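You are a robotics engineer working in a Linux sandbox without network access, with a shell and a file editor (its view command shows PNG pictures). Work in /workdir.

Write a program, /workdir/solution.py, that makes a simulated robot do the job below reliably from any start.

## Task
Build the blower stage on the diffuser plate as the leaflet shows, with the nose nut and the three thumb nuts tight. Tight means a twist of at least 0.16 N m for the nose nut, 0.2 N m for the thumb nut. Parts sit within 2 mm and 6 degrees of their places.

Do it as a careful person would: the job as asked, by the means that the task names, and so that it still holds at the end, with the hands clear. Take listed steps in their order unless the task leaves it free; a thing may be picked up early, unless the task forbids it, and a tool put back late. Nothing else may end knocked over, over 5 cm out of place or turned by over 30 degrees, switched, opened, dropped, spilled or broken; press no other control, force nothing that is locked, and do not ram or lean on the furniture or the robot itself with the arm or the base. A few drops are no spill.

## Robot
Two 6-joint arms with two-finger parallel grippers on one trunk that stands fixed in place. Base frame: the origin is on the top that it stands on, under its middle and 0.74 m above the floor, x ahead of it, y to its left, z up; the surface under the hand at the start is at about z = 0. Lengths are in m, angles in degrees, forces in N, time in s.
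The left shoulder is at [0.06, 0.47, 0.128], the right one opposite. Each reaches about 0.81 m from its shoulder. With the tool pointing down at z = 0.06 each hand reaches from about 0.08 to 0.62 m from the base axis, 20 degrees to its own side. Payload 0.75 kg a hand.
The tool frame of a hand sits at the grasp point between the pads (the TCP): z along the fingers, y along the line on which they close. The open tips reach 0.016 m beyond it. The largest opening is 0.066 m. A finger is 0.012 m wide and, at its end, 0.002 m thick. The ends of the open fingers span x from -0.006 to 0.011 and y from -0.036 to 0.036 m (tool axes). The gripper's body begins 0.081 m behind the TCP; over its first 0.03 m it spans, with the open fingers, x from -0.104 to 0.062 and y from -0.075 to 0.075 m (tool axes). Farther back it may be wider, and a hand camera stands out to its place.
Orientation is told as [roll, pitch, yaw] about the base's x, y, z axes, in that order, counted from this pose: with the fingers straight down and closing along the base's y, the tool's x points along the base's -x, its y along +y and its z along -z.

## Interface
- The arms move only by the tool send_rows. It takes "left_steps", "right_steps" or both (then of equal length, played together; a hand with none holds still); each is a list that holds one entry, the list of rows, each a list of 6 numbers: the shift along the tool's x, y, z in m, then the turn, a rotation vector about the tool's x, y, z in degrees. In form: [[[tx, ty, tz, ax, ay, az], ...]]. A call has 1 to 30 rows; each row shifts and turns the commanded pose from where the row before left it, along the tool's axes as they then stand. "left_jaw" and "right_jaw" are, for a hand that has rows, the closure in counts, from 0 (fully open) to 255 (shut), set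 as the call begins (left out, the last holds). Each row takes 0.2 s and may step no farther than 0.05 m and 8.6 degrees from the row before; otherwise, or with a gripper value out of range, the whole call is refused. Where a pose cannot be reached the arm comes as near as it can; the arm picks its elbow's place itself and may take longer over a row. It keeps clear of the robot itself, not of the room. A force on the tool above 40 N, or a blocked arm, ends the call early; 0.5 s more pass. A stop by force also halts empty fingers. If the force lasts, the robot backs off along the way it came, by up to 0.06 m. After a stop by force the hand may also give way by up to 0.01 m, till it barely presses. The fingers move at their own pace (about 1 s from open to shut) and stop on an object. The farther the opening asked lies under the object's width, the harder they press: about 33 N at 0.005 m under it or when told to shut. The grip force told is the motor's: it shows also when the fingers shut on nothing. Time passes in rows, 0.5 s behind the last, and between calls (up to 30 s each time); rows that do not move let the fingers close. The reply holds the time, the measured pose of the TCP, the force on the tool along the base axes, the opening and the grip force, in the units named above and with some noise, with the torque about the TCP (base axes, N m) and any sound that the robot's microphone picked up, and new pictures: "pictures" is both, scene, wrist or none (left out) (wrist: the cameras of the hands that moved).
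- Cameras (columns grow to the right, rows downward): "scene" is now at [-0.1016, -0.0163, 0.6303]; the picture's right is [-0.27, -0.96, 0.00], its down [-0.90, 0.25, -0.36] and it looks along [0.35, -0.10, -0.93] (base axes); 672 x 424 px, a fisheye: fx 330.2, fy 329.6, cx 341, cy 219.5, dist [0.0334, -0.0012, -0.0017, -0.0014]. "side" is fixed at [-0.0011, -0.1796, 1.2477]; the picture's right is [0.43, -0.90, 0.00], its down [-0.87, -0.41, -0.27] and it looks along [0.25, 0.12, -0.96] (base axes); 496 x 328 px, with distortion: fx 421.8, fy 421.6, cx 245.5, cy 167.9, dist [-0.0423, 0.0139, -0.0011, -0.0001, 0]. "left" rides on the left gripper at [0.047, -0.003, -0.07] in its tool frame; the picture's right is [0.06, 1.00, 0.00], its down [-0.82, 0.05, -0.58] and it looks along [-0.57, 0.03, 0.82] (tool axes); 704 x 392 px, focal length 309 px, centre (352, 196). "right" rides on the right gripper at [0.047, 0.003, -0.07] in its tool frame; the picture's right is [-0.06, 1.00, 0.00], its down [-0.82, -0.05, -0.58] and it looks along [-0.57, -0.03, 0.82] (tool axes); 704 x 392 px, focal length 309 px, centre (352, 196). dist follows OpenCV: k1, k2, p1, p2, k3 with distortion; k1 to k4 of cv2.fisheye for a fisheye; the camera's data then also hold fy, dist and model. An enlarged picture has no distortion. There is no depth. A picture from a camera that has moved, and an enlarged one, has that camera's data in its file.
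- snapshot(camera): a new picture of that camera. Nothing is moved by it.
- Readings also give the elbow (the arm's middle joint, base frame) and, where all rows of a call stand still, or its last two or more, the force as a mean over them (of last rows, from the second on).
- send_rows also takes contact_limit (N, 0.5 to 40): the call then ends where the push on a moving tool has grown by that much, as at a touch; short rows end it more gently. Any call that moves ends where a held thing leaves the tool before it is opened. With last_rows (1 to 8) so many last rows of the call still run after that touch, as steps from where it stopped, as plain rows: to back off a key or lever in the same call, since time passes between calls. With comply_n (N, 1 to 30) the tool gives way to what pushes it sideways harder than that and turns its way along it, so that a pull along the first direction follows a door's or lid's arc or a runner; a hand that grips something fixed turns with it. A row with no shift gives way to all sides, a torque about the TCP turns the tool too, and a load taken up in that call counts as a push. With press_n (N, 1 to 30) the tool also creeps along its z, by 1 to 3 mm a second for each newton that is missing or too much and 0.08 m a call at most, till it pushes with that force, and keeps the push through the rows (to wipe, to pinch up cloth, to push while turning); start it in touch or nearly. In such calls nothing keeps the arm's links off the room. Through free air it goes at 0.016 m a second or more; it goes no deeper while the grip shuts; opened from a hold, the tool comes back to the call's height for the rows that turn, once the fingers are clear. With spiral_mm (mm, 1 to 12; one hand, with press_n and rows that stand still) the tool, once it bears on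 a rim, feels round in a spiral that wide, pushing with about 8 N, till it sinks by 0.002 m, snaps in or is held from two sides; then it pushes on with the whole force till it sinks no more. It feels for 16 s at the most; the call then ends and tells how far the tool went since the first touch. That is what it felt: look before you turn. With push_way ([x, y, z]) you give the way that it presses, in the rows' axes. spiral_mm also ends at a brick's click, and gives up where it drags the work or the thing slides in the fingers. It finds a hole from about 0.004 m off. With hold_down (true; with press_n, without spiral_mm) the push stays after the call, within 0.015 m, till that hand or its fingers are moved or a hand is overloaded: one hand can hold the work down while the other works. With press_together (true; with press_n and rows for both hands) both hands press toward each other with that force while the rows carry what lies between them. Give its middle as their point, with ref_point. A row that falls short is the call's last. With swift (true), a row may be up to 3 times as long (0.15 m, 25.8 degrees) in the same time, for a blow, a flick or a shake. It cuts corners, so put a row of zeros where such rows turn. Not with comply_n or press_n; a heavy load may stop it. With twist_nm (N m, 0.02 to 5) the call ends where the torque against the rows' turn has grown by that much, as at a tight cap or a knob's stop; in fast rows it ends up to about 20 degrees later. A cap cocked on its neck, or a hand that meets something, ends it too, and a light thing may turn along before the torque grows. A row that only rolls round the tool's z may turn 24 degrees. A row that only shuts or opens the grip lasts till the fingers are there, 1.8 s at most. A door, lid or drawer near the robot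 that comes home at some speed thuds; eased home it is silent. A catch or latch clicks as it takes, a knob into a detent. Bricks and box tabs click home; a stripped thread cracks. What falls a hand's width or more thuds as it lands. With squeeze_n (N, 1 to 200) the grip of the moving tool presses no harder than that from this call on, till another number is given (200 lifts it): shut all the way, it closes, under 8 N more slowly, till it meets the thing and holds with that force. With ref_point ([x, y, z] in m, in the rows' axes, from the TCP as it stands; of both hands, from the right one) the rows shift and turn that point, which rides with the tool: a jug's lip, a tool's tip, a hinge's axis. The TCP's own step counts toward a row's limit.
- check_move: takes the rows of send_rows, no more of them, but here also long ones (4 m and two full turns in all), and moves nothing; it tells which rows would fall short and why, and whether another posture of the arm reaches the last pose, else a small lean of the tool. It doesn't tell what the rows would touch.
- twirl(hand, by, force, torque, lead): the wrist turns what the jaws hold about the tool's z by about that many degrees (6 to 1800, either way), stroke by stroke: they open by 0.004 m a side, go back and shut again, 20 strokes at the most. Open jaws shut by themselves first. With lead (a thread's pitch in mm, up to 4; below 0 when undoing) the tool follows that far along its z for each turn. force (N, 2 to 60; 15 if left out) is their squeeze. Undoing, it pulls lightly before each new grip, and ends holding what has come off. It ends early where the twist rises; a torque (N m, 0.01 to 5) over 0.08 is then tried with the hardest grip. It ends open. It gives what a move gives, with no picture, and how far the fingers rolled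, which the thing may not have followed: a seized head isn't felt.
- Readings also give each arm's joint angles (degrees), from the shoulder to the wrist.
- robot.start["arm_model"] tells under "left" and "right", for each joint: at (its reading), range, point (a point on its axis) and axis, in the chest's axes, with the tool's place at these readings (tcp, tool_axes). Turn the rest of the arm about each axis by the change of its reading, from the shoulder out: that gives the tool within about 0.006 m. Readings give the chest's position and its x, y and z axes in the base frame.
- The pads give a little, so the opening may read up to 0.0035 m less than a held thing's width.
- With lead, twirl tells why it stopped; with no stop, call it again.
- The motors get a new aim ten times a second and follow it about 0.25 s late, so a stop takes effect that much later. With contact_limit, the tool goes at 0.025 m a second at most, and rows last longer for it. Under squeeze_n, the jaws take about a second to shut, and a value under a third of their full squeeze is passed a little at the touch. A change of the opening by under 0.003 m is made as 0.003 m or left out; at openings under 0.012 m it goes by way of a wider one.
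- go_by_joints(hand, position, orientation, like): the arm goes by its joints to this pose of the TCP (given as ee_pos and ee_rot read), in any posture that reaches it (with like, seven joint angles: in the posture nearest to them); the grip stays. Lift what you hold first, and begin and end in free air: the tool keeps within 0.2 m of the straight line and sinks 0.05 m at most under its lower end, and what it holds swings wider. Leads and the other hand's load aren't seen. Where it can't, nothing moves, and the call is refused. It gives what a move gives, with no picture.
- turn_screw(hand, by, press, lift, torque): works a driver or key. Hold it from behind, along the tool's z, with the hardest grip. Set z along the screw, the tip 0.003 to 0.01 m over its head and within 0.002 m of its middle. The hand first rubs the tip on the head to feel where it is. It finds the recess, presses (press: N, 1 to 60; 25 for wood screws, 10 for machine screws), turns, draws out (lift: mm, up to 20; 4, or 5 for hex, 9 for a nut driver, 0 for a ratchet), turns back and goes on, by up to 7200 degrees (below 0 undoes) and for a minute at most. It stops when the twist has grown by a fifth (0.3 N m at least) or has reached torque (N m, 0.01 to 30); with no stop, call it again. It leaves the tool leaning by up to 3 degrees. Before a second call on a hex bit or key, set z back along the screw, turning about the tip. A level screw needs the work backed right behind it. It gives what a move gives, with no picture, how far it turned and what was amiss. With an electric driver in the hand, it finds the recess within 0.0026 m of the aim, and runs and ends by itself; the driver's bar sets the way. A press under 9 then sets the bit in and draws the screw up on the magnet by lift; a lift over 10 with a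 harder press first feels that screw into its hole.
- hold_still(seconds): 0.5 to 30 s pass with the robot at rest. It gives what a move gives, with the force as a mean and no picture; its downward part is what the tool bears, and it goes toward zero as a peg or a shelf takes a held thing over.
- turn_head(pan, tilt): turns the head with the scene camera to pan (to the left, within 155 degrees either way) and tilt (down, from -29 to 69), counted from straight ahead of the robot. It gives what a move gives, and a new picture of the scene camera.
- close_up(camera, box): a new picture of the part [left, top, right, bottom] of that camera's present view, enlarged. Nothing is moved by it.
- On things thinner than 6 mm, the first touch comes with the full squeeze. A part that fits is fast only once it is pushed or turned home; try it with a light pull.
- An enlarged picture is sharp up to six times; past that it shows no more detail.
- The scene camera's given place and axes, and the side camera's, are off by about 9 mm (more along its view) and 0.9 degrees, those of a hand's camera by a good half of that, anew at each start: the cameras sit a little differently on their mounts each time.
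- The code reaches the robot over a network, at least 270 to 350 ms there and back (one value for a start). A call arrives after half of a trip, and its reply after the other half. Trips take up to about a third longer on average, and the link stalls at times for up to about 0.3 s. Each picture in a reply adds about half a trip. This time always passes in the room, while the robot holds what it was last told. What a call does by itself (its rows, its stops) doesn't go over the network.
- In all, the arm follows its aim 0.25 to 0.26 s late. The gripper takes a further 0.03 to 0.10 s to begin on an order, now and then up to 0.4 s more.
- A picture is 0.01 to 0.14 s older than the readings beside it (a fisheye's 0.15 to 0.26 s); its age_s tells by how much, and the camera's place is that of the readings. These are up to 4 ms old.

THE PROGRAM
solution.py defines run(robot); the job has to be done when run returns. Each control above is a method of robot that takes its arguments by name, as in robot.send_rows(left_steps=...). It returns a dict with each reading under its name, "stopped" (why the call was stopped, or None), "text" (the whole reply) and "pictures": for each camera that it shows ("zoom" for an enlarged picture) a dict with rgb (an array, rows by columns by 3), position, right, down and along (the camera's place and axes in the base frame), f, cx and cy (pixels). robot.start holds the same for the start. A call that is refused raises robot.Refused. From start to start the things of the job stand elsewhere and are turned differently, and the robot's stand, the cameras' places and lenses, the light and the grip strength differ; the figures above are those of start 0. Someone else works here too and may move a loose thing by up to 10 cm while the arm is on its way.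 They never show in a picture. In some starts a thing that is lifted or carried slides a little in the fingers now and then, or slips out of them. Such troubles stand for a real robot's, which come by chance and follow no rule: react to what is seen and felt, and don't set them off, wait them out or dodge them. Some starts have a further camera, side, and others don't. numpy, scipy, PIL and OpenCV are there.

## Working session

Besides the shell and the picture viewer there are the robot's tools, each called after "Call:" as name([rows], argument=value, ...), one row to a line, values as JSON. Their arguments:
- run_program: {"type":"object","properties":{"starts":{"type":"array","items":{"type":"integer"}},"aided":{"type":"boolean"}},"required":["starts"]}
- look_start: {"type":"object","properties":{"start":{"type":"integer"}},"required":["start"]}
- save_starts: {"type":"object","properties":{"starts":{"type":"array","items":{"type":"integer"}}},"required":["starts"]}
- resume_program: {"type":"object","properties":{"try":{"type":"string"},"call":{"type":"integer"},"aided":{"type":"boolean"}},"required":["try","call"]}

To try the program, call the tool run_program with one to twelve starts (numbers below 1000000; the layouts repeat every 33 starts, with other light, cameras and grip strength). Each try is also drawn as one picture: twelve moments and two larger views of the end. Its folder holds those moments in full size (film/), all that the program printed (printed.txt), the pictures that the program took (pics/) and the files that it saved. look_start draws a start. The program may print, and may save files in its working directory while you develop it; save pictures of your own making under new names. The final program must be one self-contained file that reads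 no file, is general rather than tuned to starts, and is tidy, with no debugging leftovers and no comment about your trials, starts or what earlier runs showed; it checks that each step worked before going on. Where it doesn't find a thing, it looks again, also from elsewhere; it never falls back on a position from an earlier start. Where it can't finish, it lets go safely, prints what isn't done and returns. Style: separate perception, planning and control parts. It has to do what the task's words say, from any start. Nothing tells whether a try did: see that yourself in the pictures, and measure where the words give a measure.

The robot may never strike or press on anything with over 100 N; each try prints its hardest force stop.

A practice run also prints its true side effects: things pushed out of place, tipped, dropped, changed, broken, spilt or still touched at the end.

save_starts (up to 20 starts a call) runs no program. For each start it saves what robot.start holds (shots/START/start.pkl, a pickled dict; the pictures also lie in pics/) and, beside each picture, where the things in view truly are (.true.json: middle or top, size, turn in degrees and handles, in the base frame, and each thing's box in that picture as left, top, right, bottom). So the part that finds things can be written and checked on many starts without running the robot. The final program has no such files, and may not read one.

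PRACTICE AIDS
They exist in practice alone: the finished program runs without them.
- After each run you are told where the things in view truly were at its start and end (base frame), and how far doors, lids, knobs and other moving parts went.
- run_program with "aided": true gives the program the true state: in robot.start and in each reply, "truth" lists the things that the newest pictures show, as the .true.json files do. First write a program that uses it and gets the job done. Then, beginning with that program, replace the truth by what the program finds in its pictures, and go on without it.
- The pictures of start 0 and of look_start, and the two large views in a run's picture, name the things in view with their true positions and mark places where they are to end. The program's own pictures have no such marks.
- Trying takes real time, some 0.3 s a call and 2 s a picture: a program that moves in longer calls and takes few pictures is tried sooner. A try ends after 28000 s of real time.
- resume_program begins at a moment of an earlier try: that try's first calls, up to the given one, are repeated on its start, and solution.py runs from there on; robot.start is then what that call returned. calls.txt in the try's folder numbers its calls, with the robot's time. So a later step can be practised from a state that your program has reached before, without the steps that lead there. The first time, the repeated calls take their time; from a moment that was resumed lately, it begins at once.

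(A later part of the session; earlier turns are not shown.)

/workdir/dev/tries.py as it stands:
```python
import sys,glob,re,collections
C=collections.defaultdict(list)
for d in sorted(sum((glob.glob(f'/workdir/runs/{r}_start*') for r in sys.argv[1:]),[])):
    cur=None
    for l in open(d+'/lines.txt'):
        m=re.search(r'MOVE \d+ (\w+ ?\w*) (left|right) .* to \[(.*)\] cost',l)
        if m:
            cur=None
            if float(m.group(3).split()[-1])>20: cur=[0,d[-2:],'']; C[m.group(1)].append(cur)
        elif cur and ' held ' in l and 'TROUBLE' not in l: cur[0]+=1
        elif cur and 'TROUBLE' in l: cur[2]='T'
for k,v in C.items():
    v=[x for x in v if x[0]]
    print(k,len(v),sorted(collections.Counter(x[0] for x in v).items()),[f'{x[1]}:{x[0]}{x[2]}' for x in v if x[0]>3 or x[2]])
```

Call:
run_program(starts=[57,58,59,60,61,62,63,64,65,75,79,87])

```text
start 57: the program ran to its end; ended at 1605 s after 879 calls; force stops 0; side effects: none; picture: runs/038_start57/film.png
truly, at the start (base frame, m): diffuser vane middle [0.485, 0.068, 0.011], turned -149.0 degrees; diffuser vane middle [0.295, 0.089, 0.011], turned 39.0 degrees; diffuser vane middle [0.142, 0.201, 0.011], turned -62.0 degrees; diffuser vane middle [0.12, 0.257, 0.011], turned -124.0 degrees; diffuser vane middle [0.296, -0.221, 0.011], turned -56.0 degrees; diffuser vane middle [0.085, 0.152, 0.011], turned 103.0 degrees; diffuser vane middle [0.454, -0.068, 0.011], turned -21.0 degrees; diffuser vane middle [0.126, 0.301, 0.011], turned -170.0 degrees; diffuser vane middle [0.496, 0.312, 0.011], turned -150.0 degrees; shaft collar middle [0.254, 0.16, 0.005], turned 77.0 degrees; labyrinth seal middle [0.432, 0.136, 0.006], turned 55.0 degrees; stage impeller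 middle [0.375, 0.26, 0.023], turned -128.0 degrees; inlet shroud middle [0.39, -0.42, 0.023], turned -90.0 degrees; spacer sleeve middle [0.257, -0.422, 0.008], turned 82.0 degrees; spacer sleeve middle [0.211, 0.169, 0.008], turned 133.0 degrees; spacer sleeve middle [0.401, -0.235, 0.008], turned 168.0 degrees
truly, at the end (base frame, m): diffuser vane middle [0.371, -0.053, 0.055], turned 55.0 degrees; diffuser vane middle [0.282, 0.003, 0.055], turned 175.0 degrees; diffuser vane middle [0.323, 0.009, 0.055], turned 135.0 degrees; diffuser vane middle [0.318, -0.11, 0.055], turned -25.0 degrees; diffuser vane middle [0.278, -0.1, 0.055], turned -65.0 degrees; diffuser vane middle [0.355, -0.091, 0.055], turned 15.0 degrees; diffuser vane middle [0.358, -0.014, 0.055], turned 95.0 degrees; diffuser vane middle [0.254, -0.027, 0.055], turned -145.0 degrees; shaft collar middle [0.31, -0.05, 0.041], turned 167.0 degrees; labyrinth seal middle [0.31, -0.05, 0.038], turned 55.0 degrees; stage impeller middle [0.31, -0.05, 0.069], turned -97.0 degrees; inlet shroud middle [0.322, -0.05, 0.089], turned -90.0 degrees; spacer sleeve middle [0.263, 0.032, 0.058], turned 133.0 degrees; nose nut middle [0.31, -0.05, 0.105], turned -160.0 degrees; thumb nut middle [0.263, 0.031, 0.08], turned -36.0 degrees; thumb nut middle [0.263, -0.131, 0.08], turned -100.0 degrees
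   254 #118 TROUBLE the left arm was stopped: stopped in row 6 (left hand): the held thing left the tool; the commanded pose is no
   313 #147 TROUBLE the diffuser vane points the other way
   352 #170 TROUBLE the diffuser vane points the other way
   444 #221 TROUBLE the right arm was stopped: stopped in row 1 (right hand): the held thing left the tool; the commanded pose is 
  1103 #595 TROUBLE the right arm was stopped: stopped in row 6 (right hand): the held thing left the tool; the commanded pose is 
[]
clock 1604.5 calls 880 pics 136 real 3891 cpu 78 seated 20

start 58: the program ran to its end; ended at 1373 s after 411 calls; force stops 0; side effects: none; picture: runs/038_start58/film.png
truly, at the start (base frame, m): diffuser vane middle [0.301, 0.282, 0.011], turned -79.0 degrees; diffuser vane middle [0.218, 0.417, 0.011], turned 22.0 degrees; diffuser vane middle [0.351, 0.398, 0.011], turned -171.0 degrees; diffuser vane middle [0.458, 0.163, 0.011], turned -81.0 degrees; diffuser vane middle [0.477, 0.272, 0.011], turned -36.0 degrees; diffuser vane middle [0.399, 0.329, 0.011], turned -20.0 degrees; diffuser vane middle [0.347, 0.292, 0.011], turned 82.0 degrees; diffuser vane middle [0.203, 0.217, 0.011], turned 10.0 degrees; diffuser vane middle [0.346, 0.223, 0.011], turned 64.0 degrees; shaft collar middle [0.419, 0.61, 0.005], turned 130.0 degrees; labyrinth seal middle [0.224, 0.293, 0.006], turned -158.0 degrees; stage impeller middle [0.473, 0.499, 0.023], turned 107.0 degrees; inlet shroud middle [0.395, -0.276, 0.023], turned -139.0 degrees; spacer sleeve middle [0.163, 0.166, 0.008], turned 80.0 degrees; spacer sleeve middle [0.161, 0.12, 0.008], turned 33.0 degrees; spacer sleeve middle [0.36, -0.066, 0.008], turned -178.0 degrees
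truly, at the end (base frame, m): diffuser vane middle [0.341, 0.179, 0.069], turned 16.0 degrees; diffuser vane middle [0.323, 0.159, 0.055], turned 135.0 degrees; diffuser vane middle [0.282, 0.154, 0.055], turned 175.0 degrees; diffuser vane middle [0.254, 0.123, 0.055], turned -145.0 degrees; diffuser vane middle [0.37, 0.098, 0.055], turned 55.0 degrees; diffuser vane middle [0.278, 0.049, 0.055], turned -64.0 degrees; diffuser vane middle [0.318, 0.04, 0.055], turned -25.0 degrees; diffuser vane middle [0.355, 0.059, 0.055], turned 15.0 degrees; diffuser vane middle [0.252, 0.082, 0.055], turned -105.0 degrees; shaft collar middle [0.419, 0.61, 0.005], turned 130.0 degrees; labyrinth seal middle [0.224, 0.293, 0.006], turned -158.0 degrees; stage impeller middle [0.473, 0.499, 0.023], turned 107.0 degrees; inlet shroud middle [0.395, -0.276, 0.023], turned -139.0 degrees; spacer sleeve middle [0.163, 0.166, 0.008], turned 80.0 degrees; spacer sleeve middle [0.161, 0.12, 0.008], turned 33.0 degrees; nose nut middle [0.193, 0.504, 0.011], turned 123.0 degrees
   204 #86 TROUBLE the diffuser vane is no longer where it was
   344 #160 TROUBLE the left arm was stopped: stopped in row 23 (left hand): the held thing left the tool; the commanded pose is n
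  1362 #410 GIVEN UP no diffuser vane was found that can be brought to its seat
['fit 1 x diffuser vane', 'fit 1 x shaft collar', 'fit 1 x labyrinth seal', 'fit 1 x impeller', 'fit 1 x nose nut', 'fit 3 x spacer sleeve', 'fit 1 x inlet shroud', 'fit 3 x thumb nut']
clock 1372.6 calls 412 pics 164 real 2390 cpu 60 seated 8

start 59: the program ran to its end; ended at 1691 s after 914 calls; force stops 0; side effects: none; picture: runs/038_start59/film.png
truly, at the start (base frame, m): diffuser vane middle [0.331, 0.397, 0.011], turned 105.0 degrees; diffuser vane middle [0.16, -0.015, 0.011], turned -38.0 degrees; diffuser vane middle [0.257, 0.234, 0.011], turned -61.0 degrees; diffuser vane middle [0.169, 0.144, 0.011], turned -88.0 degrees; diffuser vane middle [0.254, 0.31, 0.011], turned -80.0 degrees; diffuser vane middle [0.457, 0.054, 0.011], turned 128.0 degrees; diffuser vane middle [0.412, 0.133, 0.011], turned 126.0 degrees; diffuser vane middle [0.354, 0.277, 0.011], turned -173.0 degrees; diffuser vane middle [0.494, 0.216, 0.011], turned 125.0 degrees; shaft collar middle [0.16, 0.049, 0.005], turned 127.0 degrees; labyrinth seal middle [0.067, 0.103, 0.006], turned -156.0 degrees; stage impeller middle [0.5, 0.413, 0.023], turned 89.0 degrees; inlet shroud middle [0.351, -0.392, 0.023], turned -109.0 degrees; spacer sleeve middle [0.34, -0.183, 0.008], turned 76.0 degrees; spacer sleeve middle [0.374, -0.14, 0.008], turned 36.0 degrees; spacer sleeve middle [0.13, -0.254, 0.008], turned 153.0 degrees
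truly, at the end (base frame, m): diffuser vane middle [0.358, 0.036, 0.055], turned 95.0 degrees; diffuser vane middle [0.318, -0.06, 0.055], turned -25.0 degrees; diffuser vane middle [0.282, 0.054, 0.055], turned 175.0 degrees; diffuser vane middle [0.254, 0.023, 0.055], turned -145.0 degrees; diffuser vane middle [0.323, 0.06, 0.055], turned 135.0 degrees; diffuser vane middle [0.355, -0.041, 0.055], turned 15.0 degrees; diffuser vane middle [0.37, -0.002, 0.055], turned 55.0 degrees; diffuser vane middle [0.278, -0.051, 0.055], turned -65.0 degrees; diffuser vane middle [0.253, -0.018, 0.055], turned -105.0 degrees; shaft collar middle [0.31, 0.0, 0.041], turned 95.0 degrees; labyrinth seal middle [0.31, 0.0, 0.038], turned 53.0 degrees; stage impeller middle [0.31, 0.001, 0.069], turned 120.0 degrees; inlet shroud middle [0.302, 0.01, 0.089], turned 40.0 degrees; spacer sleeve middle [0.263, 0.082, 0.058], turned 47.0 degrees; spacer sleeve middle [0.263, -0.082, 0.058], turned 95.0 degrees; spacer sleeve middle [0.404, 0.001, 0.058], turned -86.0 degrees
  1059 #557 TROUBLE the right arm was stopped: stopped in row 5 (right hand): the arm was blocked; the commanded pose is now the m
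[]
clock 1690.5 calls 915 pics 136 real 3993 cpu 58 seated 20

start 60: the program ran to its end; ended at 1434 s after 736 calls; force stops 0; side effects: none; picture: runs/038_start60/film.png
truly, at the start (base frame, m): diffuser vane middle [0.45, 0.237, 0.011], turned 42.0 degrees; diffuser vane middle [0.131, -0.064, 0.011], turned -80.0 degrees; diffuser vane middle [0.226, 0.09, 0.011], turned -129.0 degrees; diffuser vane middle [0.069, -0.093, 0.011], turned 20.0 degrees; diffuser vane middle [0.201, 0.186, 0.011], turned -100.0 degrees; diffuser vane middle [0.192, 0.3, 0.011], turned -170.0 degrees; diffuser vane middle [0.164, 0.047, 0.011], turned -33.0 degrees; diffuser vane middle [0.448, 0.09, 0.011], turned -51.0 degrees; diffuser vane middle [0.47, -0.03, 0.011], turned 46.0 degrees; shaft collar middle [0.308, 0.063, 0.005], turned -132.0 degrees; labyrinth seal middle [0.366, 0.203, 0.006], turned 163.0 degrees; stage impeller middle [0.043, 0.162, 0.023], turned 26.0 degrees; inlet shroud middle [0.39, -0.359, 0.023], turned 2.0 degrees; spacer sleeve middle [0.474, -0.169, 0.008], turned -63.0 degrees; spacer sleeve middle [0.24, -0.498, 0.008], turned 141.0 degrees; spacer sleeve middle [0.155, -0.007, 0.008], turned -123.0 degrees
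truly, at the end (base frame, m): diffuser vane middle [0.323, -0.042, 0.055], turned 135.0 degrees; diffuser vane middle [0.318, -0.16, 0.055], turned -25.0 degrees; diffuser vane middle [0.282, -0.047, 0.055], turned 175.0 degrees; diffuser vane middle [0.357, -0.063, 0.055], turned 95.0 degrees; diffuser vane middle [0.254, -0.077, 0.055], turned -145.0 degrees; diffuser vane middle [0.253, -0.119, 0.055], turned -105.0 degrees; diffuser vane middle [0.278, -0.151, 0.055], turned -65.0 degrees; diffuser vane middle [0.354, -0.141, 0.055], turned 15.0 degrees; shaft collar middle [0.309, -0.1, 0.041], turned -132.0 degrees; labyrinth seal middle [0.31, -0.1, 0.038], turned -137.0 degrees; stage impeller middle [0.31, -0.1, 0.069], turned -6.0 degrees; inlet shroud middle [0.323, -0.1, 0.089], turned -90.0 degrees; spacer sleeve middle [0.263, -0.182, 0.058], turned -123.0 degrees; spacer sleeve middle [0.404, -0.1, 0.058], turned 51.0 degrees; spacer sleeve middle [0.263, -0.018, 0.058], turned 178.0 degrees; nose nut middle [0.31, -0.1, 0.105], turned 102.0 degrees
[]
clock 1433.6 calls 737 pics 126 real 3304 cpu 55 seated 20

start 61: the program ran to its end; ended at 1604 s after 833 calls; force stops 0; side effects: none; picture: runs/038_start61/film.png
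truly, at the start (base frame, m): diffuser vane middle [0.206, -0.053, 0.011], turned -33.0 degrees; diffuser vane middle [0.329, 0.589, 0.011], turned 34.0 degrees; diffuser vane middle [0.121, 0.326, 0.011], turned -151.0 degrees; diffuser vane middle [0.469, 0.321, 0.011], turned 118.0 degrees; diffuser vane middle [0.207, 0.529, 0.011], turned -112.0 degrees; diffuser vane middle [0.289, 0.282, 0.011], turned -152.0 degrees; diffuser vane middle [0.185, 0.239, 0.011], turned 72.0 degrees; diffuser vane middle [0.242, 0.409, 0.011], turned -5.0 degrees; diffuser vane middle [0.433, 0.121, 0.011], turned -132.0 degrees; shaft collar middle [0.156, 0.128, 0.005], turned 2.0 degrees; labyrinth seal middle [0.117, 0.262, 0.006], turned -163.0 degrees; stage impeller middle [0.492, 0.506, 0.023], turned -136.0 degrees; inlet shroud middle [0.392, -0.302, 0.023], turned -114.0 degrees; spacer sleeve middle [0.235, -0.243, 0.008], turned 140.0 degrees; spacer sleeve middle [0.144, -0.351, 0.008], turned 32.0 degrees; spacer sleeve middle [0.47, 0.235, 0.008], turned -125.0 degrees
truly, at the end (base frame, m): diffuser vane middle [0.37, 0.097, 0.055], turned 55.0 degrees; diffuser vane middle [0.254, 0.123, 0.055], turned -145.0 degrees; diffuser vane middle [0.323, 0.159, 0.055], turned 135.0 degrees; diffuser vane middle [0.278, 0.049, 0.055], turned -65.0 degrees; diffuser vane middle [0.252, 0.081, 0.055], turned -106.0 degrees; diffuser vane middle [0.282, 0.154, 0.055], turned 176.0 degrees; diffuser vane middle [0.358, 0.137, 0.055], turned 95.0 degrees; diffuser vane middle [0.355, 0.059, 0.055], turned 15.0 degrees; shaft collar middle [0.31, 0.1, 0.041], turned 90.0 degrees; labyrinth seal middle [0.31, 0.1, 0.038], turned -107.0 degrees; stage impeller middle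 [0.31, 0.1, 0.069], turned 97.0 degrees; inlet shroud middle [0.303, 0.111, 0.089], turned 30.0 degrees; spacer sleeve middle [0.403, 0.1, 0.058], turned 152.0 degrees; nose nut middle [0.31, 0.1, 0.105], turned -157.0 degrees; thumb nut middle [0.263, 0.019, 0.08], turned -177.0 degrees; thumb nut middle [0.263, 0.181, 0.079], turned 134.0 degrees
[]
clock 1603.4 calls 834 pics 133 real 3676 cpu 58 seated 20

start 62: the program ran to its end; ended at 1501 s after 821 calls; force stops 0; side effects: none; picture: runs/038_start62/film.png
truly, at the start (base frame, m): diffuser vane middle [0.075, -0.086, 0.011], turned 134.0 degrees; diffuser vane middle [0.334, 0.279, 0.011], turned -41.0 degrees; diffuser vane middle [0.405, 0.049, 0.011], turned -176.0 degrees; diffuser vane middle [0.159, -0.086, 0.011], turned 68.0 degrees; diffuser vane middle [0.097, 0.169, 0.011], turned 35.0 degrees; diffuser vane middle [0.088, -0.005, 0.011], turned 147.0 degrees; diffuser vane middle [0.177, 0.02, 0.011], turned -97.0 degrees; diffuser vane middle [0.359, -0.272, 0.011], turned 24.0 degrees; diffuser vane middle [0.345, 0.393, 0.011], turned -99.0 degrees; shaft collar middle [0.251, 0.255, 0.005], turned 2.0 degrees; labyrinth seal middle [0.083, 0.058, 0.006], turned 5.0 degrees; stage impeller middle [0.548, 0.286, 0.023], turned -76.0 degrees; inlet shroud middle [0.492, -0.472, 0.023], turned 153.0 degrees; spacer sleeve middle [0.225, 0.025, 0.008], turned -51.0 degrees; spacer sleeve middle [0.448, -0.102, 0.008], turned 89.0 degrees; spacer sleeve middle [0.299, -0.577, 0.008], turned 145.0 degrees
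truly, at the end (base frame, m): diffuser vane middle [0.252, -0.118, 0.055], turned -105.0 degrees; diffuser vane middle [0.371, -0.102, 0.055], turned 55.0 degrees; diffuser vane middle [0.254, -0.077, 0.055], turned -145.0 degrees; diffuser vane middle [0.323, -0.041, 0.055], turned 135.0 degrees; diffuser vane middle [0.358, -0.063, 0.055], turned 95.0 degrees; diffuser vane middle [0.355, -0.141, 0.055], turned 15.0 degrees; diffuser vane middle [0.278, -0.151, 0.055], turned -65.0 degrees; diffuser vane middle [0.319, -0.159, 0.055], turned -25.0 degrees; diffuser vane middle [0.282, -0.047, 0.055], turned 175.0 degrees; shaft collar middle [0.31, -0.1, 0.041], turned 151.0 degrees; labyrinth seal middle [0.31, -0.1, 0.038], turned 37.0 degrees; stage impeller middle [0.31, -0.1, 0.069], turned 137.0 degrees; inlet shroud middle [0.303, -0.112, 0.089], turned 150.0 degrees; spacer sleeve middle [0.263, -0.018, 0.058], turned -22.0 degrees; spacer sleeve middle [0.263, -0.182, 0.058], turned 144.0 degrees; nose nut middle [0.31, -0.1, 0.105], turned 108.0 degrees
   229 #103 TROUBLE the diffuser vane is no longer where it was
   234 #105 TROUBLE the diffuser vane is no longer where it was
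[]
clock 1500.8 calls 822 pics 122 real 3498 cpu 56 seated 20

start 63: the program ran to its end; ended at 1677 s after 876 calls; force stops 0; side effects: none; picture: runs/038_start63/film.png
truly, at the start (base frame, m): diffuser vane middle [0.537, 0.347, 0.011], turned 74.0 degrees; diffuser vane middle [0.298, 0.351, 0.011], turned 160.0 degrees; diffuser vane middle [0.098, 0.272, 0.011], turned 95.0 degrees; diffuser vane middle [0.473, -0.034, 0.011], turned 137.0 degrees; diffuser vane middle [0.241, 0.421, 0.011], turned 98.0 degrees; diffuser vane middle [0.061, 0.101, 0.011], turned -90.0 degrees; diffuser vane middle [0.373, 0.022, 0.011], turned -139.0 degrees; diffuser vane middle [0.474, 0.293, 0.011], turned 135.0 degrees; diffuser vane middle [0.347, 0.307, 0.011], turned -95.0 degrees; shaft collar middle [0.293, 0.241, 0.005], turned 41.0 degrees; labyrinth seal middle [0.254, 0.088, 0.006], turned 49.0 degrees; stage impeller middle [0.102, -0.042, 0.023], turned -176.0 degrees; inlet shroud middle [0.381, -0.434, 0.023], turned 74.0 degrees; spacer sleeve middle [0.115, -0.134, 0.008], turned -141.0 degrees; spacer sleeve middle [0.259, -0.241, 0.008], turned 85.0 degrees; spacer sleeve middle [0.058, -0.245, 0.008], turned -123.0 degrees
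truly, at the end (base frame, m): diffuser vane middle [0.252, -0.119, 0.055], turned -105.0 degrees; diffuser vane middle [0.254, -0.077, 0.055], turned -145.0 degrees; diffuser vane middle [0.323, -0.041, 0.055], turned 135.0 degrees; diffuser vane middle [0.358, -0.064, 0.055], turned 95.0 degrees; diffuser vane middle [0.318, -0.16, 0.055], turned -25.0 degrees; diffuser vane middle [0.355, -0.14, 0.055], turned 15.0 degrees; diffuser vane middle [0.278, -0.151, 0.055], turned -65.0 degrees; diffuser vane middle [0.371, -0.103, 0.055], turned 55.0 degrees; diffuser vane middle [0.282, -0.046, 0.055], turned 175.0 degrees; shaft collar middle [0.31, -0.1, 0.041], turned -79.0 degrees; labyrinth seal middle [0.31, -0.1, 0.038], turned 19.0 degrees; stage impeller middle [0.31, -0.1, 0.069], turned -117.0 degrees; inlet shroud middle [0.303, -0.112, 0.089], turned 150.0 degrees; spacer sleeve middle [0.263, -0.182, 0.058], turned 159.0 degrees; spacer sleeve middle [0.263, -0.019, 0.058], turned 85.0 degrees; spacer sleeve middle [0.404, -0.1, 0.058], turned 147.0 degrees
   126 #46 TROUBLE the diffuser vane is no longer where it was
   216 #95 TROUBLE the right arm was stopped: stopped in row 1 (right hand): the held thing left the tool; the commanded pose is n
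   244 #109 TROUBLE the right arm was stopped: stopped in row 1 (right hand): the held thing left the tool; the commanded pose is 
   721 #339 TROUBLE the right arm was stopped: stopped in row 1 (right hand): the held thing left the tool; the commanded pose is 
[]
clock 1676.7 calls 877 pics 146 real 3858 cpu 103 seated 20

start 64: the program ran to its end; ended at 1538 s after 804 calls; force stops 0; side effects: none; picture: runs/038_start64/film.png
truly, at the start (base frame, m): diffuser vane middle [0.125, -0.088, 0.011], turned 62.0 degrees; diffuser vane middle [0.188, 0.046, 0.011], turned -169.0 degrees; diffuser vane middle [0.112, 0.323, 0.011], turned 176.0 degrees; diffuser vane middle [0.175, -0.223, 0.011], turned -106.0 degrees; diffuser vane middle [0.303, 0.101, 0.011], turned -134.0 degrees; diffuser vane middle [0.236, 0.324, 0.011], turned -94.0 degrees; diffuser vane middle [0.37, 0.114, 0.011], turned -70.0 degrees; diffuser vane middle [0.531, 0.355, 0.011], turned -111.0 degrees; diffuser vane middle [0.503, 0.002, 0.011], turned 137.0 degrees; shaft collar middle [0.262, 0.192, 0.005], turned 25.0 degrees; labyrinth seal middle [0.338, 0.345, 0.006], turned 135.0 degrees; stage impeller middle [0.469, 0.226, 0.023], turned 91.0 degrees; inlet shroud middle [0.394, -0.433, 0.023], turned 84.0 degrees; spacer sleeve middle [0.206, -0.486, 0.008], turned 28.0 degrees; spacer sleeve middle [0.491, -0.125, 0.008], turned 59.0 degrees; spacer sleeve middle [0.183, -0.024, 0.008], turned 128.0 degrees
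truly, at the end (base frame, m): diffuser vane middle [0.322, -0.041, 0.055], turned 135.0 degrees; diffuser vane middle [0.358, -0.063, 0.055], turned 95.0 degrees; diffuser vane middle [0.252, -0.118, 0.055], turned -106.0 degrees; diffuser vane middle [0.318, -0.16, 0.055], turned -25.0 degrees; diffuser vane middle [0.282, -0.047, 0.055], turned 175.0 degrees; diffuser vane middle [0.254, -0.077, 0.055], turned -145.0 degrees; diffuser vane middle [0.371, -0.102, 0.055], turned 55.0 degrees; shaft collar middle [0.31, -0.099, 0.041], turned 172.0 degrees; labyrinth seal middle [0.31, -0.1, 0.038], turned -165.0 degrees; stage impeller middle [0.31, -0.099, 0.069], turned 148.0 degrees; inlet shroud middle [0.304, -0.089, 0.089], turned 30.0 degrees; spacer sleeve middle [0.404, -0.1, 0.058], turned 28.0 degrees; nose nut middle [0.31, -0.1, 0.105], turned 70.0 degrees; thumb nut middle [0.404, -0.1, 0.08], turned 7.0 degrees; thumb nut middle [0.263, -0.018, 0.08], turned -30.0 degrees; thumb nut middle [0.263, -0.181, 0.08], turned -25.0 degrees
[]
clock 1537.5 calls 805 pics 128 real 3459 cpu 61 seated 20

start 65: the program ran to its end; ended at 1571 s after 823 calls; force stops 0; side effects: none; picture: runs/038_start65/film.png
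truly, at the start (base frame, m): diffuser vane middle [0.13, -0.101, 0.011], turned 147.0 degrees; diffuser vane middle [0.173, 0.104, 0.011], turned 19.0 degrees; diffuser vane middle [0.427, 0.117, 0.011], turned 60.0 degrees; diffuser vane middle [0.455, 0.008, 0.011], turned -68.0 degrees; diffuser vane middle [0.092, 0.19, 0.011], turned 174.0 degrees; diffuser vane middle [0.478, 0.265, 0.011], turned 76.0 degrees; diffuser vane middle [0.274, 0.212, 0.011], turned 118.0 degrees; diffuser vane middle [0.201, 0.366, 0.011], turned 79.0 degrees; diffuser vane middle [0.451, -0.056, 0.011], turned -141.0 degrees; shaft collar middle [0.248, 0.388, 0.005], turned -27.0 degrees; labyrinth seal middle [0.227, 0.507, 0.006], turned 57.0 degrees; stage impeller middle [0.456, 0.372, 0.023], turned -35.0 degrees; inlet shroud middle [0.406, -0.347, 0.023], turned 173.0 degrees; spacer sleeve middle [0.272, -0.519, 0.008], turned -174.0 degrees; spacer sleeve middle [0.163, -0.388, 0.008], turned 141.0 degrees; spacer sleeve middle [0.095, -0.033, 0.008], turned 81.0 degrees
truly, at the end (base frame, m): diffuser vane middle [0.37, -0.002, 0.055], turned 55.0 degrees; diffuser vane middle [0.318, -0.06, 0.055], turned -25.0 degrees; diffuser vane middle [0.358, 0.037, 0.055], turned 95.0 degrees; diffuser vane middle [0.323, 0.059, 0.055], turned 135.0 degrees; diffuser vane middle [0.282, 0.054, 0.055], turned 175.0 degrees; diffuser vane middle [0.278, -0.051, 0.055], turned -65.0 degrees; diffuser vane middle [0.252, -0.018, 0.055], turned -105.0 degrees; shaft collar middle [0.31, 0.001, 0.041], turned 33.0 degrees; labyrinth seal middle [0.31, 0.0, 0.038], turned -4.0 degrees; stage impeller middle [0.31, 0.0, 0.069], turned -5.0 degrees; inlet shroud middle [0.303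, -0.012, 0.089], turned 150.0 degrees; spacer sleeve middle [0.263, -0.082, 0.058], turned -113.0 degrees; spacer sleeve middle [0.404, 0.0, 0.058], turned -69.0 degrees; nose nut middle [0.31, 0.0, 0.105], turned -73.0 degrees; thumb nut middle [0.263, 0.082, 0.08], turned -69.0 degrees; thumb nut middle [0.263, -0.081, 0.08], turned -132.0 degrees
[]
clock 1571.0 calls 824 pics 128 real 3652 cpu 58 seated 20

start 75: the program ran to its end; ended at 1519 s after 812 calls; force stops 0; side effects: none; picture: runs/038_start75/film.png
truly, at the start (base frame, m): diffuser vane middle [0.212, 0.142, 0.011], turned 79.0 degrees; diffuser vane middle [0.299, 0.081, 0.011], turned -159.0 degrees; diffuser vane middle [0.293, 0.375, 0.011], turned 145.0 degrees; diffuser vane middle [0.414, 0.003, 0.011], turned -21.0 degrees; diffuser vane middle [0.326, 0.133, 0.011], turned 23.0 degrees; diffuser vane middle [0.06, 0.184, 0.011], turned -60.0 degrees; diffuser vane middle [0.055, -0.094, 0.011], turned -113.0 degrees; diffuser vane middle [0.245, 0.036, 0.011], turned 168.0 degrees; diffuser vane middle [0.094, 0.038, 0.011], turned -70.0 degrees; shaft collar middle [0.175, 0.27, 0.005], turned 122.0 degrees; labyrinth seal middle [0.316, 0.293, 0.006], turned -148.0 degrees; stage impeller middle [0.487, 0.2, 0.023], turned 71.0 degrees; inlet shroud middle [0.332, -0.565, 0.023], turned -143.0 degrees; spacer sleeve middle [0.354, 0.069, 0.008], turned 87.0 degrees; spacer sleeve middle [0.431, -0.193, 0.008], turned 110.0 degrees; spacer sleeve middle [0.291, -0.405, 0.008], turned -89.0 degrees
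truly, at the end (base frame, m): diffuser vane middle [0.308, -0.064, 0.055], turned 95.0 degrees; diffuser vane middle [0.273, -0.041, 0.055], turned 135.0 degrees; diffuser vane middle [0.32, -0.103, 0.055], turned 55.0 degrees; diffuser vane middle [0.268, -0.16, 0.055], turned -25.0 degrees; diffuser vane middle [0.304, -0.141, 0.055], turned 15.0 degrees; diffuser vane middle [0.204, -0.077, 0.055], turned -145.0 degrees; diffuser vane middle [0.203, -0.119, 0.055], turned -105.0 degrees; diffuser vane middle [0.232, -0.047, 0.055], turned 175.0 degrees; diffuser vane middle [0.228, -0.152, 0.055], turned -65.0 degrees; shaft collar middle [0.26, -0.1, 0.041], turned 2.0 degrees; labyrinth seal middle [0.26, -0.1, 0.038], turned -88.0 degrees; stage impeller middle [0.26, -0.1, 0.069], turned 41.0 degrees; inlet shroud middle [0.253, -0.089, 0.089], turned 30.0 degrees; spacer sleeve middle [0.213, -0.018, 0.058], turned 177.0 degrees; spacer sleeve middle [0.213, -0.182, 0.058], turned 80.0 degrees; spacer sleeve middle [0.354, -0.1, 0.058], turned -119.0 degrees
[]
clock 1519.0 calls 813 pics 125 real 3624 cpu 49 seated 20

start 79: the program ran to its end; ended at 1416 s after 753 calls; force stops 0; side effects: none; picture: runs/038_start79/film.png
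truly, at the start (base frame, m): diffuser vane middle [0.229, 0.143, 0.011], turned -37.0 degrees; diffuser vane middle [0.228, 0.415, 0.011], turned 173.0 degrees; diffuser vane middle [0.144, -0.057, 0.011], turned 98.0 degrees; diffuser vane middle [0.171, 0.236, 0.011], turned -103.0 degrees; diffuser vane middle [0.273, 0.252, 0.011], turned -71.0 degrees; diffuser vane middle [0.363, 0.222, 0.011], turned 56.0 degrees; diffuser vane middle [0.214, 0.233, 0.011], turned -116.0 degrees; diffuser vane middle [0.151, 0.336, 0.011], turned -102.0 degrees; diffuser vane middle [0.381, 0.276, 0.011], turned -77.0 degrees; shaft collar middle [0.501, 0.418, 0.005], turned -80.0 degrees; labyrinth seal middle [0.371, 0.354, 0.006], turned -121.0 degrees; stage impeller middle [0.604, 0.263, 0.023], turned -166.0 degrees; inlet shroud middle [0.481, -0.411, 0.023], turned -114.0 degrees; spacer sleeve middle [0.331, -0.139, 0.008], turned 160.0 degrees; spacer sleeve middle [0.28, -0.264, 0.008], turned 58.0 degrees; spacer sleeve middle [0.376, -0.146, 0.008], turned -78.0 degrees
truly, at the end (base frame, m): diffuser vane middle [0.354, -0.041, 0.055], turned 15.0 degrees; diffuser vane middle [0.37, -0.002, 0.055], turned 55.0 degrees; diffuser vane middle [0.323, 0.059, 0.055], turned 135.0 degrees; diffuser vane middle [0.278, -0.051, 0.055], turned -65.0 degrees; diffuser vane middle [0.358, 0.037, 0.055], turned 95.0 degrees; diffuser vane middle [0.252, -0.018, 0.055], turned -105.0 degrees; diffuser vane middle [0.318, -0.06, 0.055], turned -25.0 degrees; diffuser vane middle [0.282, 0.054, 0.055], turned 175.0 degrees; shaft collar middle [0.31, 0.0, 0.041], turned 130.0 degrees; labyrinth seal middle [0.31, 0.0, 0.038], turned 116.0 degrees; stage impeller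 middle [0.31, 0.0, 0.069], turned -106.0 degrees; inlet shroud middle [0.323, 0.0, 0.089], turned -90.0 degrees; nose nut middle [0.31, 0.0, 0.105], turned 113.0 degrees; thumb nut middle [0.404, 0.0, 0.08], turned -91.0 degrees; thumb nut middle [0.263, -0.081, 0.08], turned 113.0 degrees; thumb nut middle [0.263, 0.081, 0.08], turned 113.0 degrees
[]
clock 1416.0 calls 754 pics 126 real 3180 cpu 46 seated 20

start 87: the program ran to its end; ended at 1543 s after 809 calls; force stops 0; side effects: none; picture: runs/038_start87/film.png
truly, at the start (base frame, m): diffuser vane middle [0.169, 0.227, 0.011], turned 31.0 degrees; diffuser vane middle [0.075, 0.085, 0.011], turned -139.0 degrees; diffuser vane middle [0.199, 0.139, 0.011], turned 60.0 degrees; diffuser vane middle [0.4, -0.132, 0.011], turned -113.0 degrees; diffuser vane middle [0.483, 0.341, 0.011], turned -35.0 degrees; diffuser vane middle [0.277, 0.35, 0.011], turned -56.0 degrees; diffuser vane middle [0.055, -0.083, 0.011], turned -5.0 degrees; diffuser vane middle [0.184, 0.364, 0.011], turned -63.0 degrees; diffuser vane middle [0.25, 0.286, 0.011], turned 154.0 degrees; shaft collar middle [0.251, 0.132, 0.005], turned -27.0 degrees; labyrinth seal middle [0.324, 0.261, 0.006], turned -167.0 degrees; stage impeller middle [0.361, 0.139, 0.023], turned -101.0 degrees; inlet shroud middle [0.353, -0.381, 0.023], turned 177.0 degrees; spacer sleeve middle [0.124, -0.012, 0.008], turned 168.0 degrees; spacer sleeve middle [0.116, -0.055, 0.008], turned -24.0 degrees; spacer sleeve middle [0.171, -0.388, 0.008], turned 71.0 degrees
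truly, at the end (base frame, m): diffuser vane middle [0.32, -0.053, 0.055], turned 55.0 degrees; diffuser vane middle [0.227, -0.101, 0.055], turned -65.0 degrees; diffuser vane middle [0.307, -0.013, 0.055], turned 95.0 degrees; diffuser vane middle [0.273, 0.008, 0.055], turned 135.0 degrees; diffuser vane middle [0.204, -0.027, 0.055], turned -145.0 degrees; diffuser vane middle [0.305, -0.091, 0.055], turned 15.0 degrees; diffuser vane middle [0.268, -0.11, 0.055], turned -25.0 degrees; diffuser vane middle [0.203, -0.068, 0.055], turned -105.0 degrees; diffuser vane middle [0.232, 0.003, 0.055], turned 175.0 degrees; shaft collar middle [0.26, -0.05, 0.041], turned -28.0 degrees; labyrinth seal middle [0.26, -0.05, 0.038], turned -168.0 degrees; stage impeller middle [0.26, -0.05, 0.069], turned -101.0 degrees; inlet shroud middle [0.273, -0.051, 0.089], turned -90.0 degrees; spacer sleeve middle [0.214, 0.031, 0.058], turned 81.0 degrees; spacer sleeve middle [0.213, -0.132, 0.058], turned 36.0 degrees; spacer sleeve middle [0.354, -0.05, 0.058], turned 41.0 degrees
[]
clock 1542.7 calls 810 pics 118 real 3548 cpu 63 seated 20
```

```bash
cd /workdir; grep -n -B14 -A6 "held thing" runs/038_start58/lines.txt | cut -c1-220; echo ======; grep -n -B22 -A22 "blocked" runs/038_start59/lines.txt | cut -c1-220; ls runs/038_start58 runs/038_start58/film; python3 dev/tries.py 038; python3 dev/slips.py 038
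```

```text
59-   272 #124   sink [0.  0.5 6. ] -> [ 0.6 -1.  -4.7 -0.7 -0.5 -0.4] aim -5.5
60-   273 #125   sink [ 0.6 -1.  -4.7] -> [ 0.6 -1.2 -5.5 -0.8 -0.6 -0.4] aim -9.0
61-   277 #127   seated 0.95 [ 0.4 -0.6  0.   0.   0.  -0.1] v 52
62-   277 #127 MOVE 7 diffuser vane left lean 0 spin 270 w 38 from [ 36. 192.] to [  8. -60.  44.] cost 0.0
63-   285 #129   confirm [0.97, 0.97, 0.64] [-0.4 -0.  -0.   0.   0.  -0. ] v 53
64-   293 #135   picked 36.7 11.8 elbow 118
65-   302 #137   sight True [ 0.1 -0.2 -0.2] [ 0.1 -0.1 -0.2]
66-   302 #138   held 0.95 [-0.5  0.4  0.6 -0.1 -0.1  0.2] v 55
67-   308 #142   sink [-0.3  0.1  3.3] -> [-0.7  0.8 -5.6  0.4  0.1 -0.2] aim -5.5
68-   311 #145   sink [-0.7  0.8 -5.6] -> [-0.2  0.5 -5.6  0.5  0.2 -0.2] aim -9.0
69-   316 #147   seated 0.8 [ 0.4 -0.3  0.  -0.1 -0.  -0.1] v 56
70-   316 #147 MOVE 8 diffuser vane left lean 0 spin 90 w 38 from [ -9. 182.] to [13. 59. 44.] cost 0.0
71-   327 #150   confirm [0.99, 0.99, 0.64] [ 0.1 -0.5 -0.  -0.1 -0.  -0. ] v 57
72-   336 #157   picked 36.7 10.8 elbow 125
73:   344 #160 TROUBLE the left arm was stopped: stopped in row 23 (left hand): the held thing left the tool; the commanded pose is now the measured one
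74-   438 #180 searched 12 [3, 1, 1, 1, 1, 3, 1, 3]
75-   438 #180 MOVE 10 diffuser vane left lean 12 spin 270 w 38 from [184. 225.] to [-32. -51.  44.] cost 0.7
76-   444 #182   confirm [0.81, 0.81, 0.31] [ 0.  -0.   0.1  0.  -0.   0.1] v 70
77-   453 #189   picked 36.7 10.0 elbow 88
78-   458 #190   sight True [ 0.2 -0.2 -0. ] [ 0.1 -0.1 -0. ]
79-   458 #191   held 0.97 [-0.5  0.2  0.1  0.   0.1 -0. ] v 72
======
163-   938 #488   confirm [0.93, 0.93] [-0.5 -0.1 -0.   0.   0.   0. ] v 103
164-   947 #495   picked 14.8 4.4 elbow 111
165-   952 #496   sight False False False
166-   952 #497   held 0.78 [ 0.1 -1.7  1.6 -1.9  0.3 -0. ] v 105
167-   960 #504   sink [ 0.1 -0.2  6.3] -> [ 0.2 -0.5  1.9  0.1  0.1  0.1] aim -5.5
168-   967 #505   spiral [ -0.1  -1.6 -12.   -0.9  -0.2   0.3]
169-   967 #505   sink [ -0.1  -1.6 -12. ] -> [ -0.1  -1.6 -12.   -0.9  -0.2   0.3] aim -6.5
170-   967 #506   held 0.82 [-0.  -0.1  0.1 -0.7  0.1 -0. ] v 106
171-   974 #511   sink [  0.1   0.2 -19.4] -> [  0.3  -0.8 -35.6  -0.9   0.1   0.1] aim -34.6
172-   977 #514   sink [  0.3  -0.8 -35.6] -> [  0.2  -0.1 -39.7  -1.3   0.1  -0. ] aim -42.5
173-   981 #516   seated 0.79 [ 0.2  0.4 -0.1  0.   0.  -0. ] v 107
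174-   981 #516 MOVE 19 spacer sleeve right lean 12 spin 60 w 16 from [-179. -254.] to [94.  0. 50.] cost 1.4
175-   988 #518   confirm [0.96, 0.96] [-0.5 -0.2  0.1  0.   0.   0. ] v 108
176-   997 #526   picked 14.8 5.2 elbow 132
177-  1004 #527   sight False False False
178-  1004 #528   held 0.68 [ 0.2 -0.3  0.5  0.2 -0.6 -0. ] v 110
179-  1013 #536   sink [-0.1  0.4  0.5] -> [-0.4 -0.  -5.7  0.4 -0.8 -0. ] aim -5.5
180-  1018 #540   sink [ -0.3  -0.2 -37.6] -> [ -0.2  -0.4 -38.8   0.1   0.3  -0. ] aim -42.5
181-  1022 #542   seated 0.75 [ 0.6  0.  -0.2  0.  -0.   0. ] v 111
182-  1022 #542 MOVE 20 inlet shroud right lean 0 spin 210 w 54 from [  29. -388.] to [ 0.  0. 66.] cost 0.1
183-  1038 #546   confirm [0.8, 0.79] [ 0.6 -0.3  0.  -0.  -0.2  0. ] v 112
184-  1048 #553   picked 54.6 27.3 elbow 127
185:  1059 #557 TROUBLE the right arm was stopped: stopped in row 5 (right hand): the arm was blocked; the commanded pose is now the measured one
186-  1068 #562   sink [-257.3  134.3  -36. ] -> [-257.1  136.5  -47.5  126.7  127.     0. ] aim -48.7
187-  1072 #564 MOVE 21 inlet shroud right lean 0 spin 150 w 54 from [ 101. -292.] to [ 0.  0. 66.] cost 0.1
188-  1076 #566   confirm [0.62, 0.62] [ 5.4  4.   0.3 -0.1 -0.1  8.3] v 113
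189-  1085 #572   picked 54.6 26.5 elbow 106
190-  1090 #573   sight False False False
191-  1090 #574   held 0.57 [-0.2  0.3  0.2 -0.2 -0.1  0.3] v 115
192-  1107 #589   sink [-0.2  0.1  1. ] -> [-0.2  0.2  0.9  0.6  0.9 -0.2] aim -5.5
193-  1113 #590   spiral [-1.4 -0.2 -1.6  0.4  0.6 -0.4]
194-  1115 #592   sink [-1.4 -0.2 -1.6] -> [-1.6 -0.2 -1.8  0.3  0.4 -0.5] aim -6.5
195-  1115 #593   held 0.49 [ 0.3 -0.3  2.9 -0.6 -0.4 -0.5] v 116
196-  1115 #593   NOT IN [-1.2 -0.6  1.2 -0.2  0.  -1. ]
197-  1117 #595   held 0.52 [ 0.3 -0.3  0.2 -0.3 -0.3 -0.2] v 117
198-  1124 #600   sink [0.7 0.1 3.4] -> [ 0.3  0.2  1.1 -0.3  0.   0.1] aim -5.5
199-  1130 #601   spiral [ 0.2  0.  -2.1 -0.4 -0.2 -0.1]
200-  1133 #604   sink [ 0.2  0.  -2.1] -> [ 0.2 -0.  -2.3 -0.4 -0.5 -0.1] aim -6.5
201-  1133 #605   held 0.53 [ 0.3 -0.3  3.5 -0.1  0.2  0.2] v 118
202-  1133 #605   NOT IN [ 0.5 -0.3  1.3 -0.5 -0.3  0.1]
203-  1135 #607   held 0.55 [-0.1  0.1 -0.1  0.1  0.1  0. ] v 119
204-  1140 #611   sink [ 0.1 -0.9  6.8] -> [ 1.3 -1.   1.  -0.3 -0.3  0.2] aim -5.5
205-  1147 #612   spiral [ 1.  -1.4 -5.3 -0.1 -0.9  0.3]
206-  1147 #612   sink [ 1.  -1.4 -5.3] -> [ 1.  -1.4 -5.3 -0.1 -0.9  0.3] aim -6.5
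207-  1147 #613   held 0.35 [-1.9  1.4  1.2  1.2  1.8  0.2] v 120
runs/038_start58:
calls.txt
film
film.png
kept.pkl
lines.txt
log.pkl
pics
printed.txt
solution.py
states.pkl

runs/038_start58/film:
00_0s.png
01_38s.png
02_98s.png
03_145s.png
04_204s.png
05_324s.png
06_452s.png
07_710s.png
08_839s.png
09_986s.png
10_1225s.png
11_1373s.png
diffuser vane 107 [(1, 105), (2, 2)] []
shaft collar 11 [(1, 11)] []
labyrinth seal 11 [(2, 11)] []
impeller 11 [(1, 11)] []
nose nut 11 [(2, 11)] []
spacer sleeve 33 [(1, 28), (2, 4), (4, 1)] ['63:4']
inlet shroud 11 [(1, 8), (2, 1), (3, 1), (7, 1)] ['59:7']
thumb nut 33 [(1, 30), (2, 3)] []
038_start57 diffuser vane row 6 of 19 from [-225.  201.   34.] at [-204.  175.  122.] | id brass 4.4 [-198.  213.] ('diffuser vane', 90) v 48
038_start57 diffuser vane row 1 of 20 from [146. -17.  34.] at [146. -17.  42.] | id brass 4.2 [157. -12.] ('diffuser vane', 90) v 70
038_start57 inlet shroud row 6 of 23 from [  68. -371.   51.] at [  74. -354.  174.] | id blue 0.9 [  63. -378.] ('inlet shroud', 0) v 119
038_start58 diffuser vane row 23 of 29 from [ -9. 181.  36.] at [ 14.  66. 123.] | MOVE 10 diffuser vane left lean 12 spin 270 w 38 from [184. 
038_start63 diffuser vane row 1 of 19 from [-250.  201.   35.] at [-250.  202.   41.] | id brass 4.4 [-239.  200.] ('diffuser vane', 90) v 46
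038_start63 diffuser vane row 1 of 28 from [164.  69.  33.] at [165.  69.  38.] | id brass 4.1 [170.  76.] ('diffuser vane', 90) v 49
038_start63 diffuser vane row 1 of 30 from [  53. -164.   29.] at [  52. -163.   35.] | id brass 4.5 [  50. -168.] ('diffuser vane', 90) v 87
diffuser vane 107 [(0.58, 0.4, '79'), (0.6, 0.5, '60'), (0.6, 0.7, '57'), (0.65, 0.1, '87'), (0.65, 0.3, '87'), (0.65, 0.6, '65')] max off [0.9, 0.9, 0.9, 0.9]
shaft collar 11 [(0.4, 1.1, '64'), (0.58, 0.4, '61'), (0.59, 0.2, '79'), (0.61, 0.2, '87'), (0.64, 0.6, '75'), (0.65, 0.8, '63')] max off [0.5, 0.6, 0.8, 1.1]
labyrinth seal 13 [(0.41, 0.2, '79'), (0.45, 0.2, '61'), (0.51, 0.6, '61'), (0.57, 0.3, '79'), (0.6, 0.4, '87'), (0.63, 1.0, '75')] max off [0.6, 0.6, 0.9, 1.0]
impeller 11 [(0.35, 0.5, '79'), (0.44, 0.6, '61'), (0.48, 0.4, '63'), (0.51, 0.4, '62'), (0.54, 0.5, '57'), (0.55, 0.6, '59')] max off [0.6, 0.7, 0.8, 1.0]
nose nut 11 [(0.41, 0.7, '61'), (0.53, 0.9, '75'), (0.54, 0.5, '57'), (0.54, 0.5, '79'), (0.58, 0.8, '87'), (0.68, 0.6, '62')] max off [0.8, 0.8, 0.8, 0.9]
spacer sleeve 33 [(0.45, 0.3, '61'), (0.5, 0.1, '61'), (0.52, 0.7, '57'), (0.53, 0.3, '65'), (0.54, 0.7, '79'), (0.55, 0.3, '79')] max off [0.7, 0.7, 0.7, 0.7]
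inlet shroud 11 [(0.47, 0.5, '59'), (0.52, 1.2, '57'), (0.54, 0.7, '61'), (0.58, 0.8, '79'), (0.58, 1.1, '75'), (0.65, 0.9, '65')] max off [0.9, 1.0, 1.1, 1.2]
thumb nut 33 [(0.47, 0.2, '61'), (0.49, 0.2, '64'), (0.56, 0.3, '64'), (0.59, 0.1, '57'), (0.59, 0.1, '79'), (0.59, 0.3, '75')] max off [0.5, 0.5, 0.5, 0.7]
```

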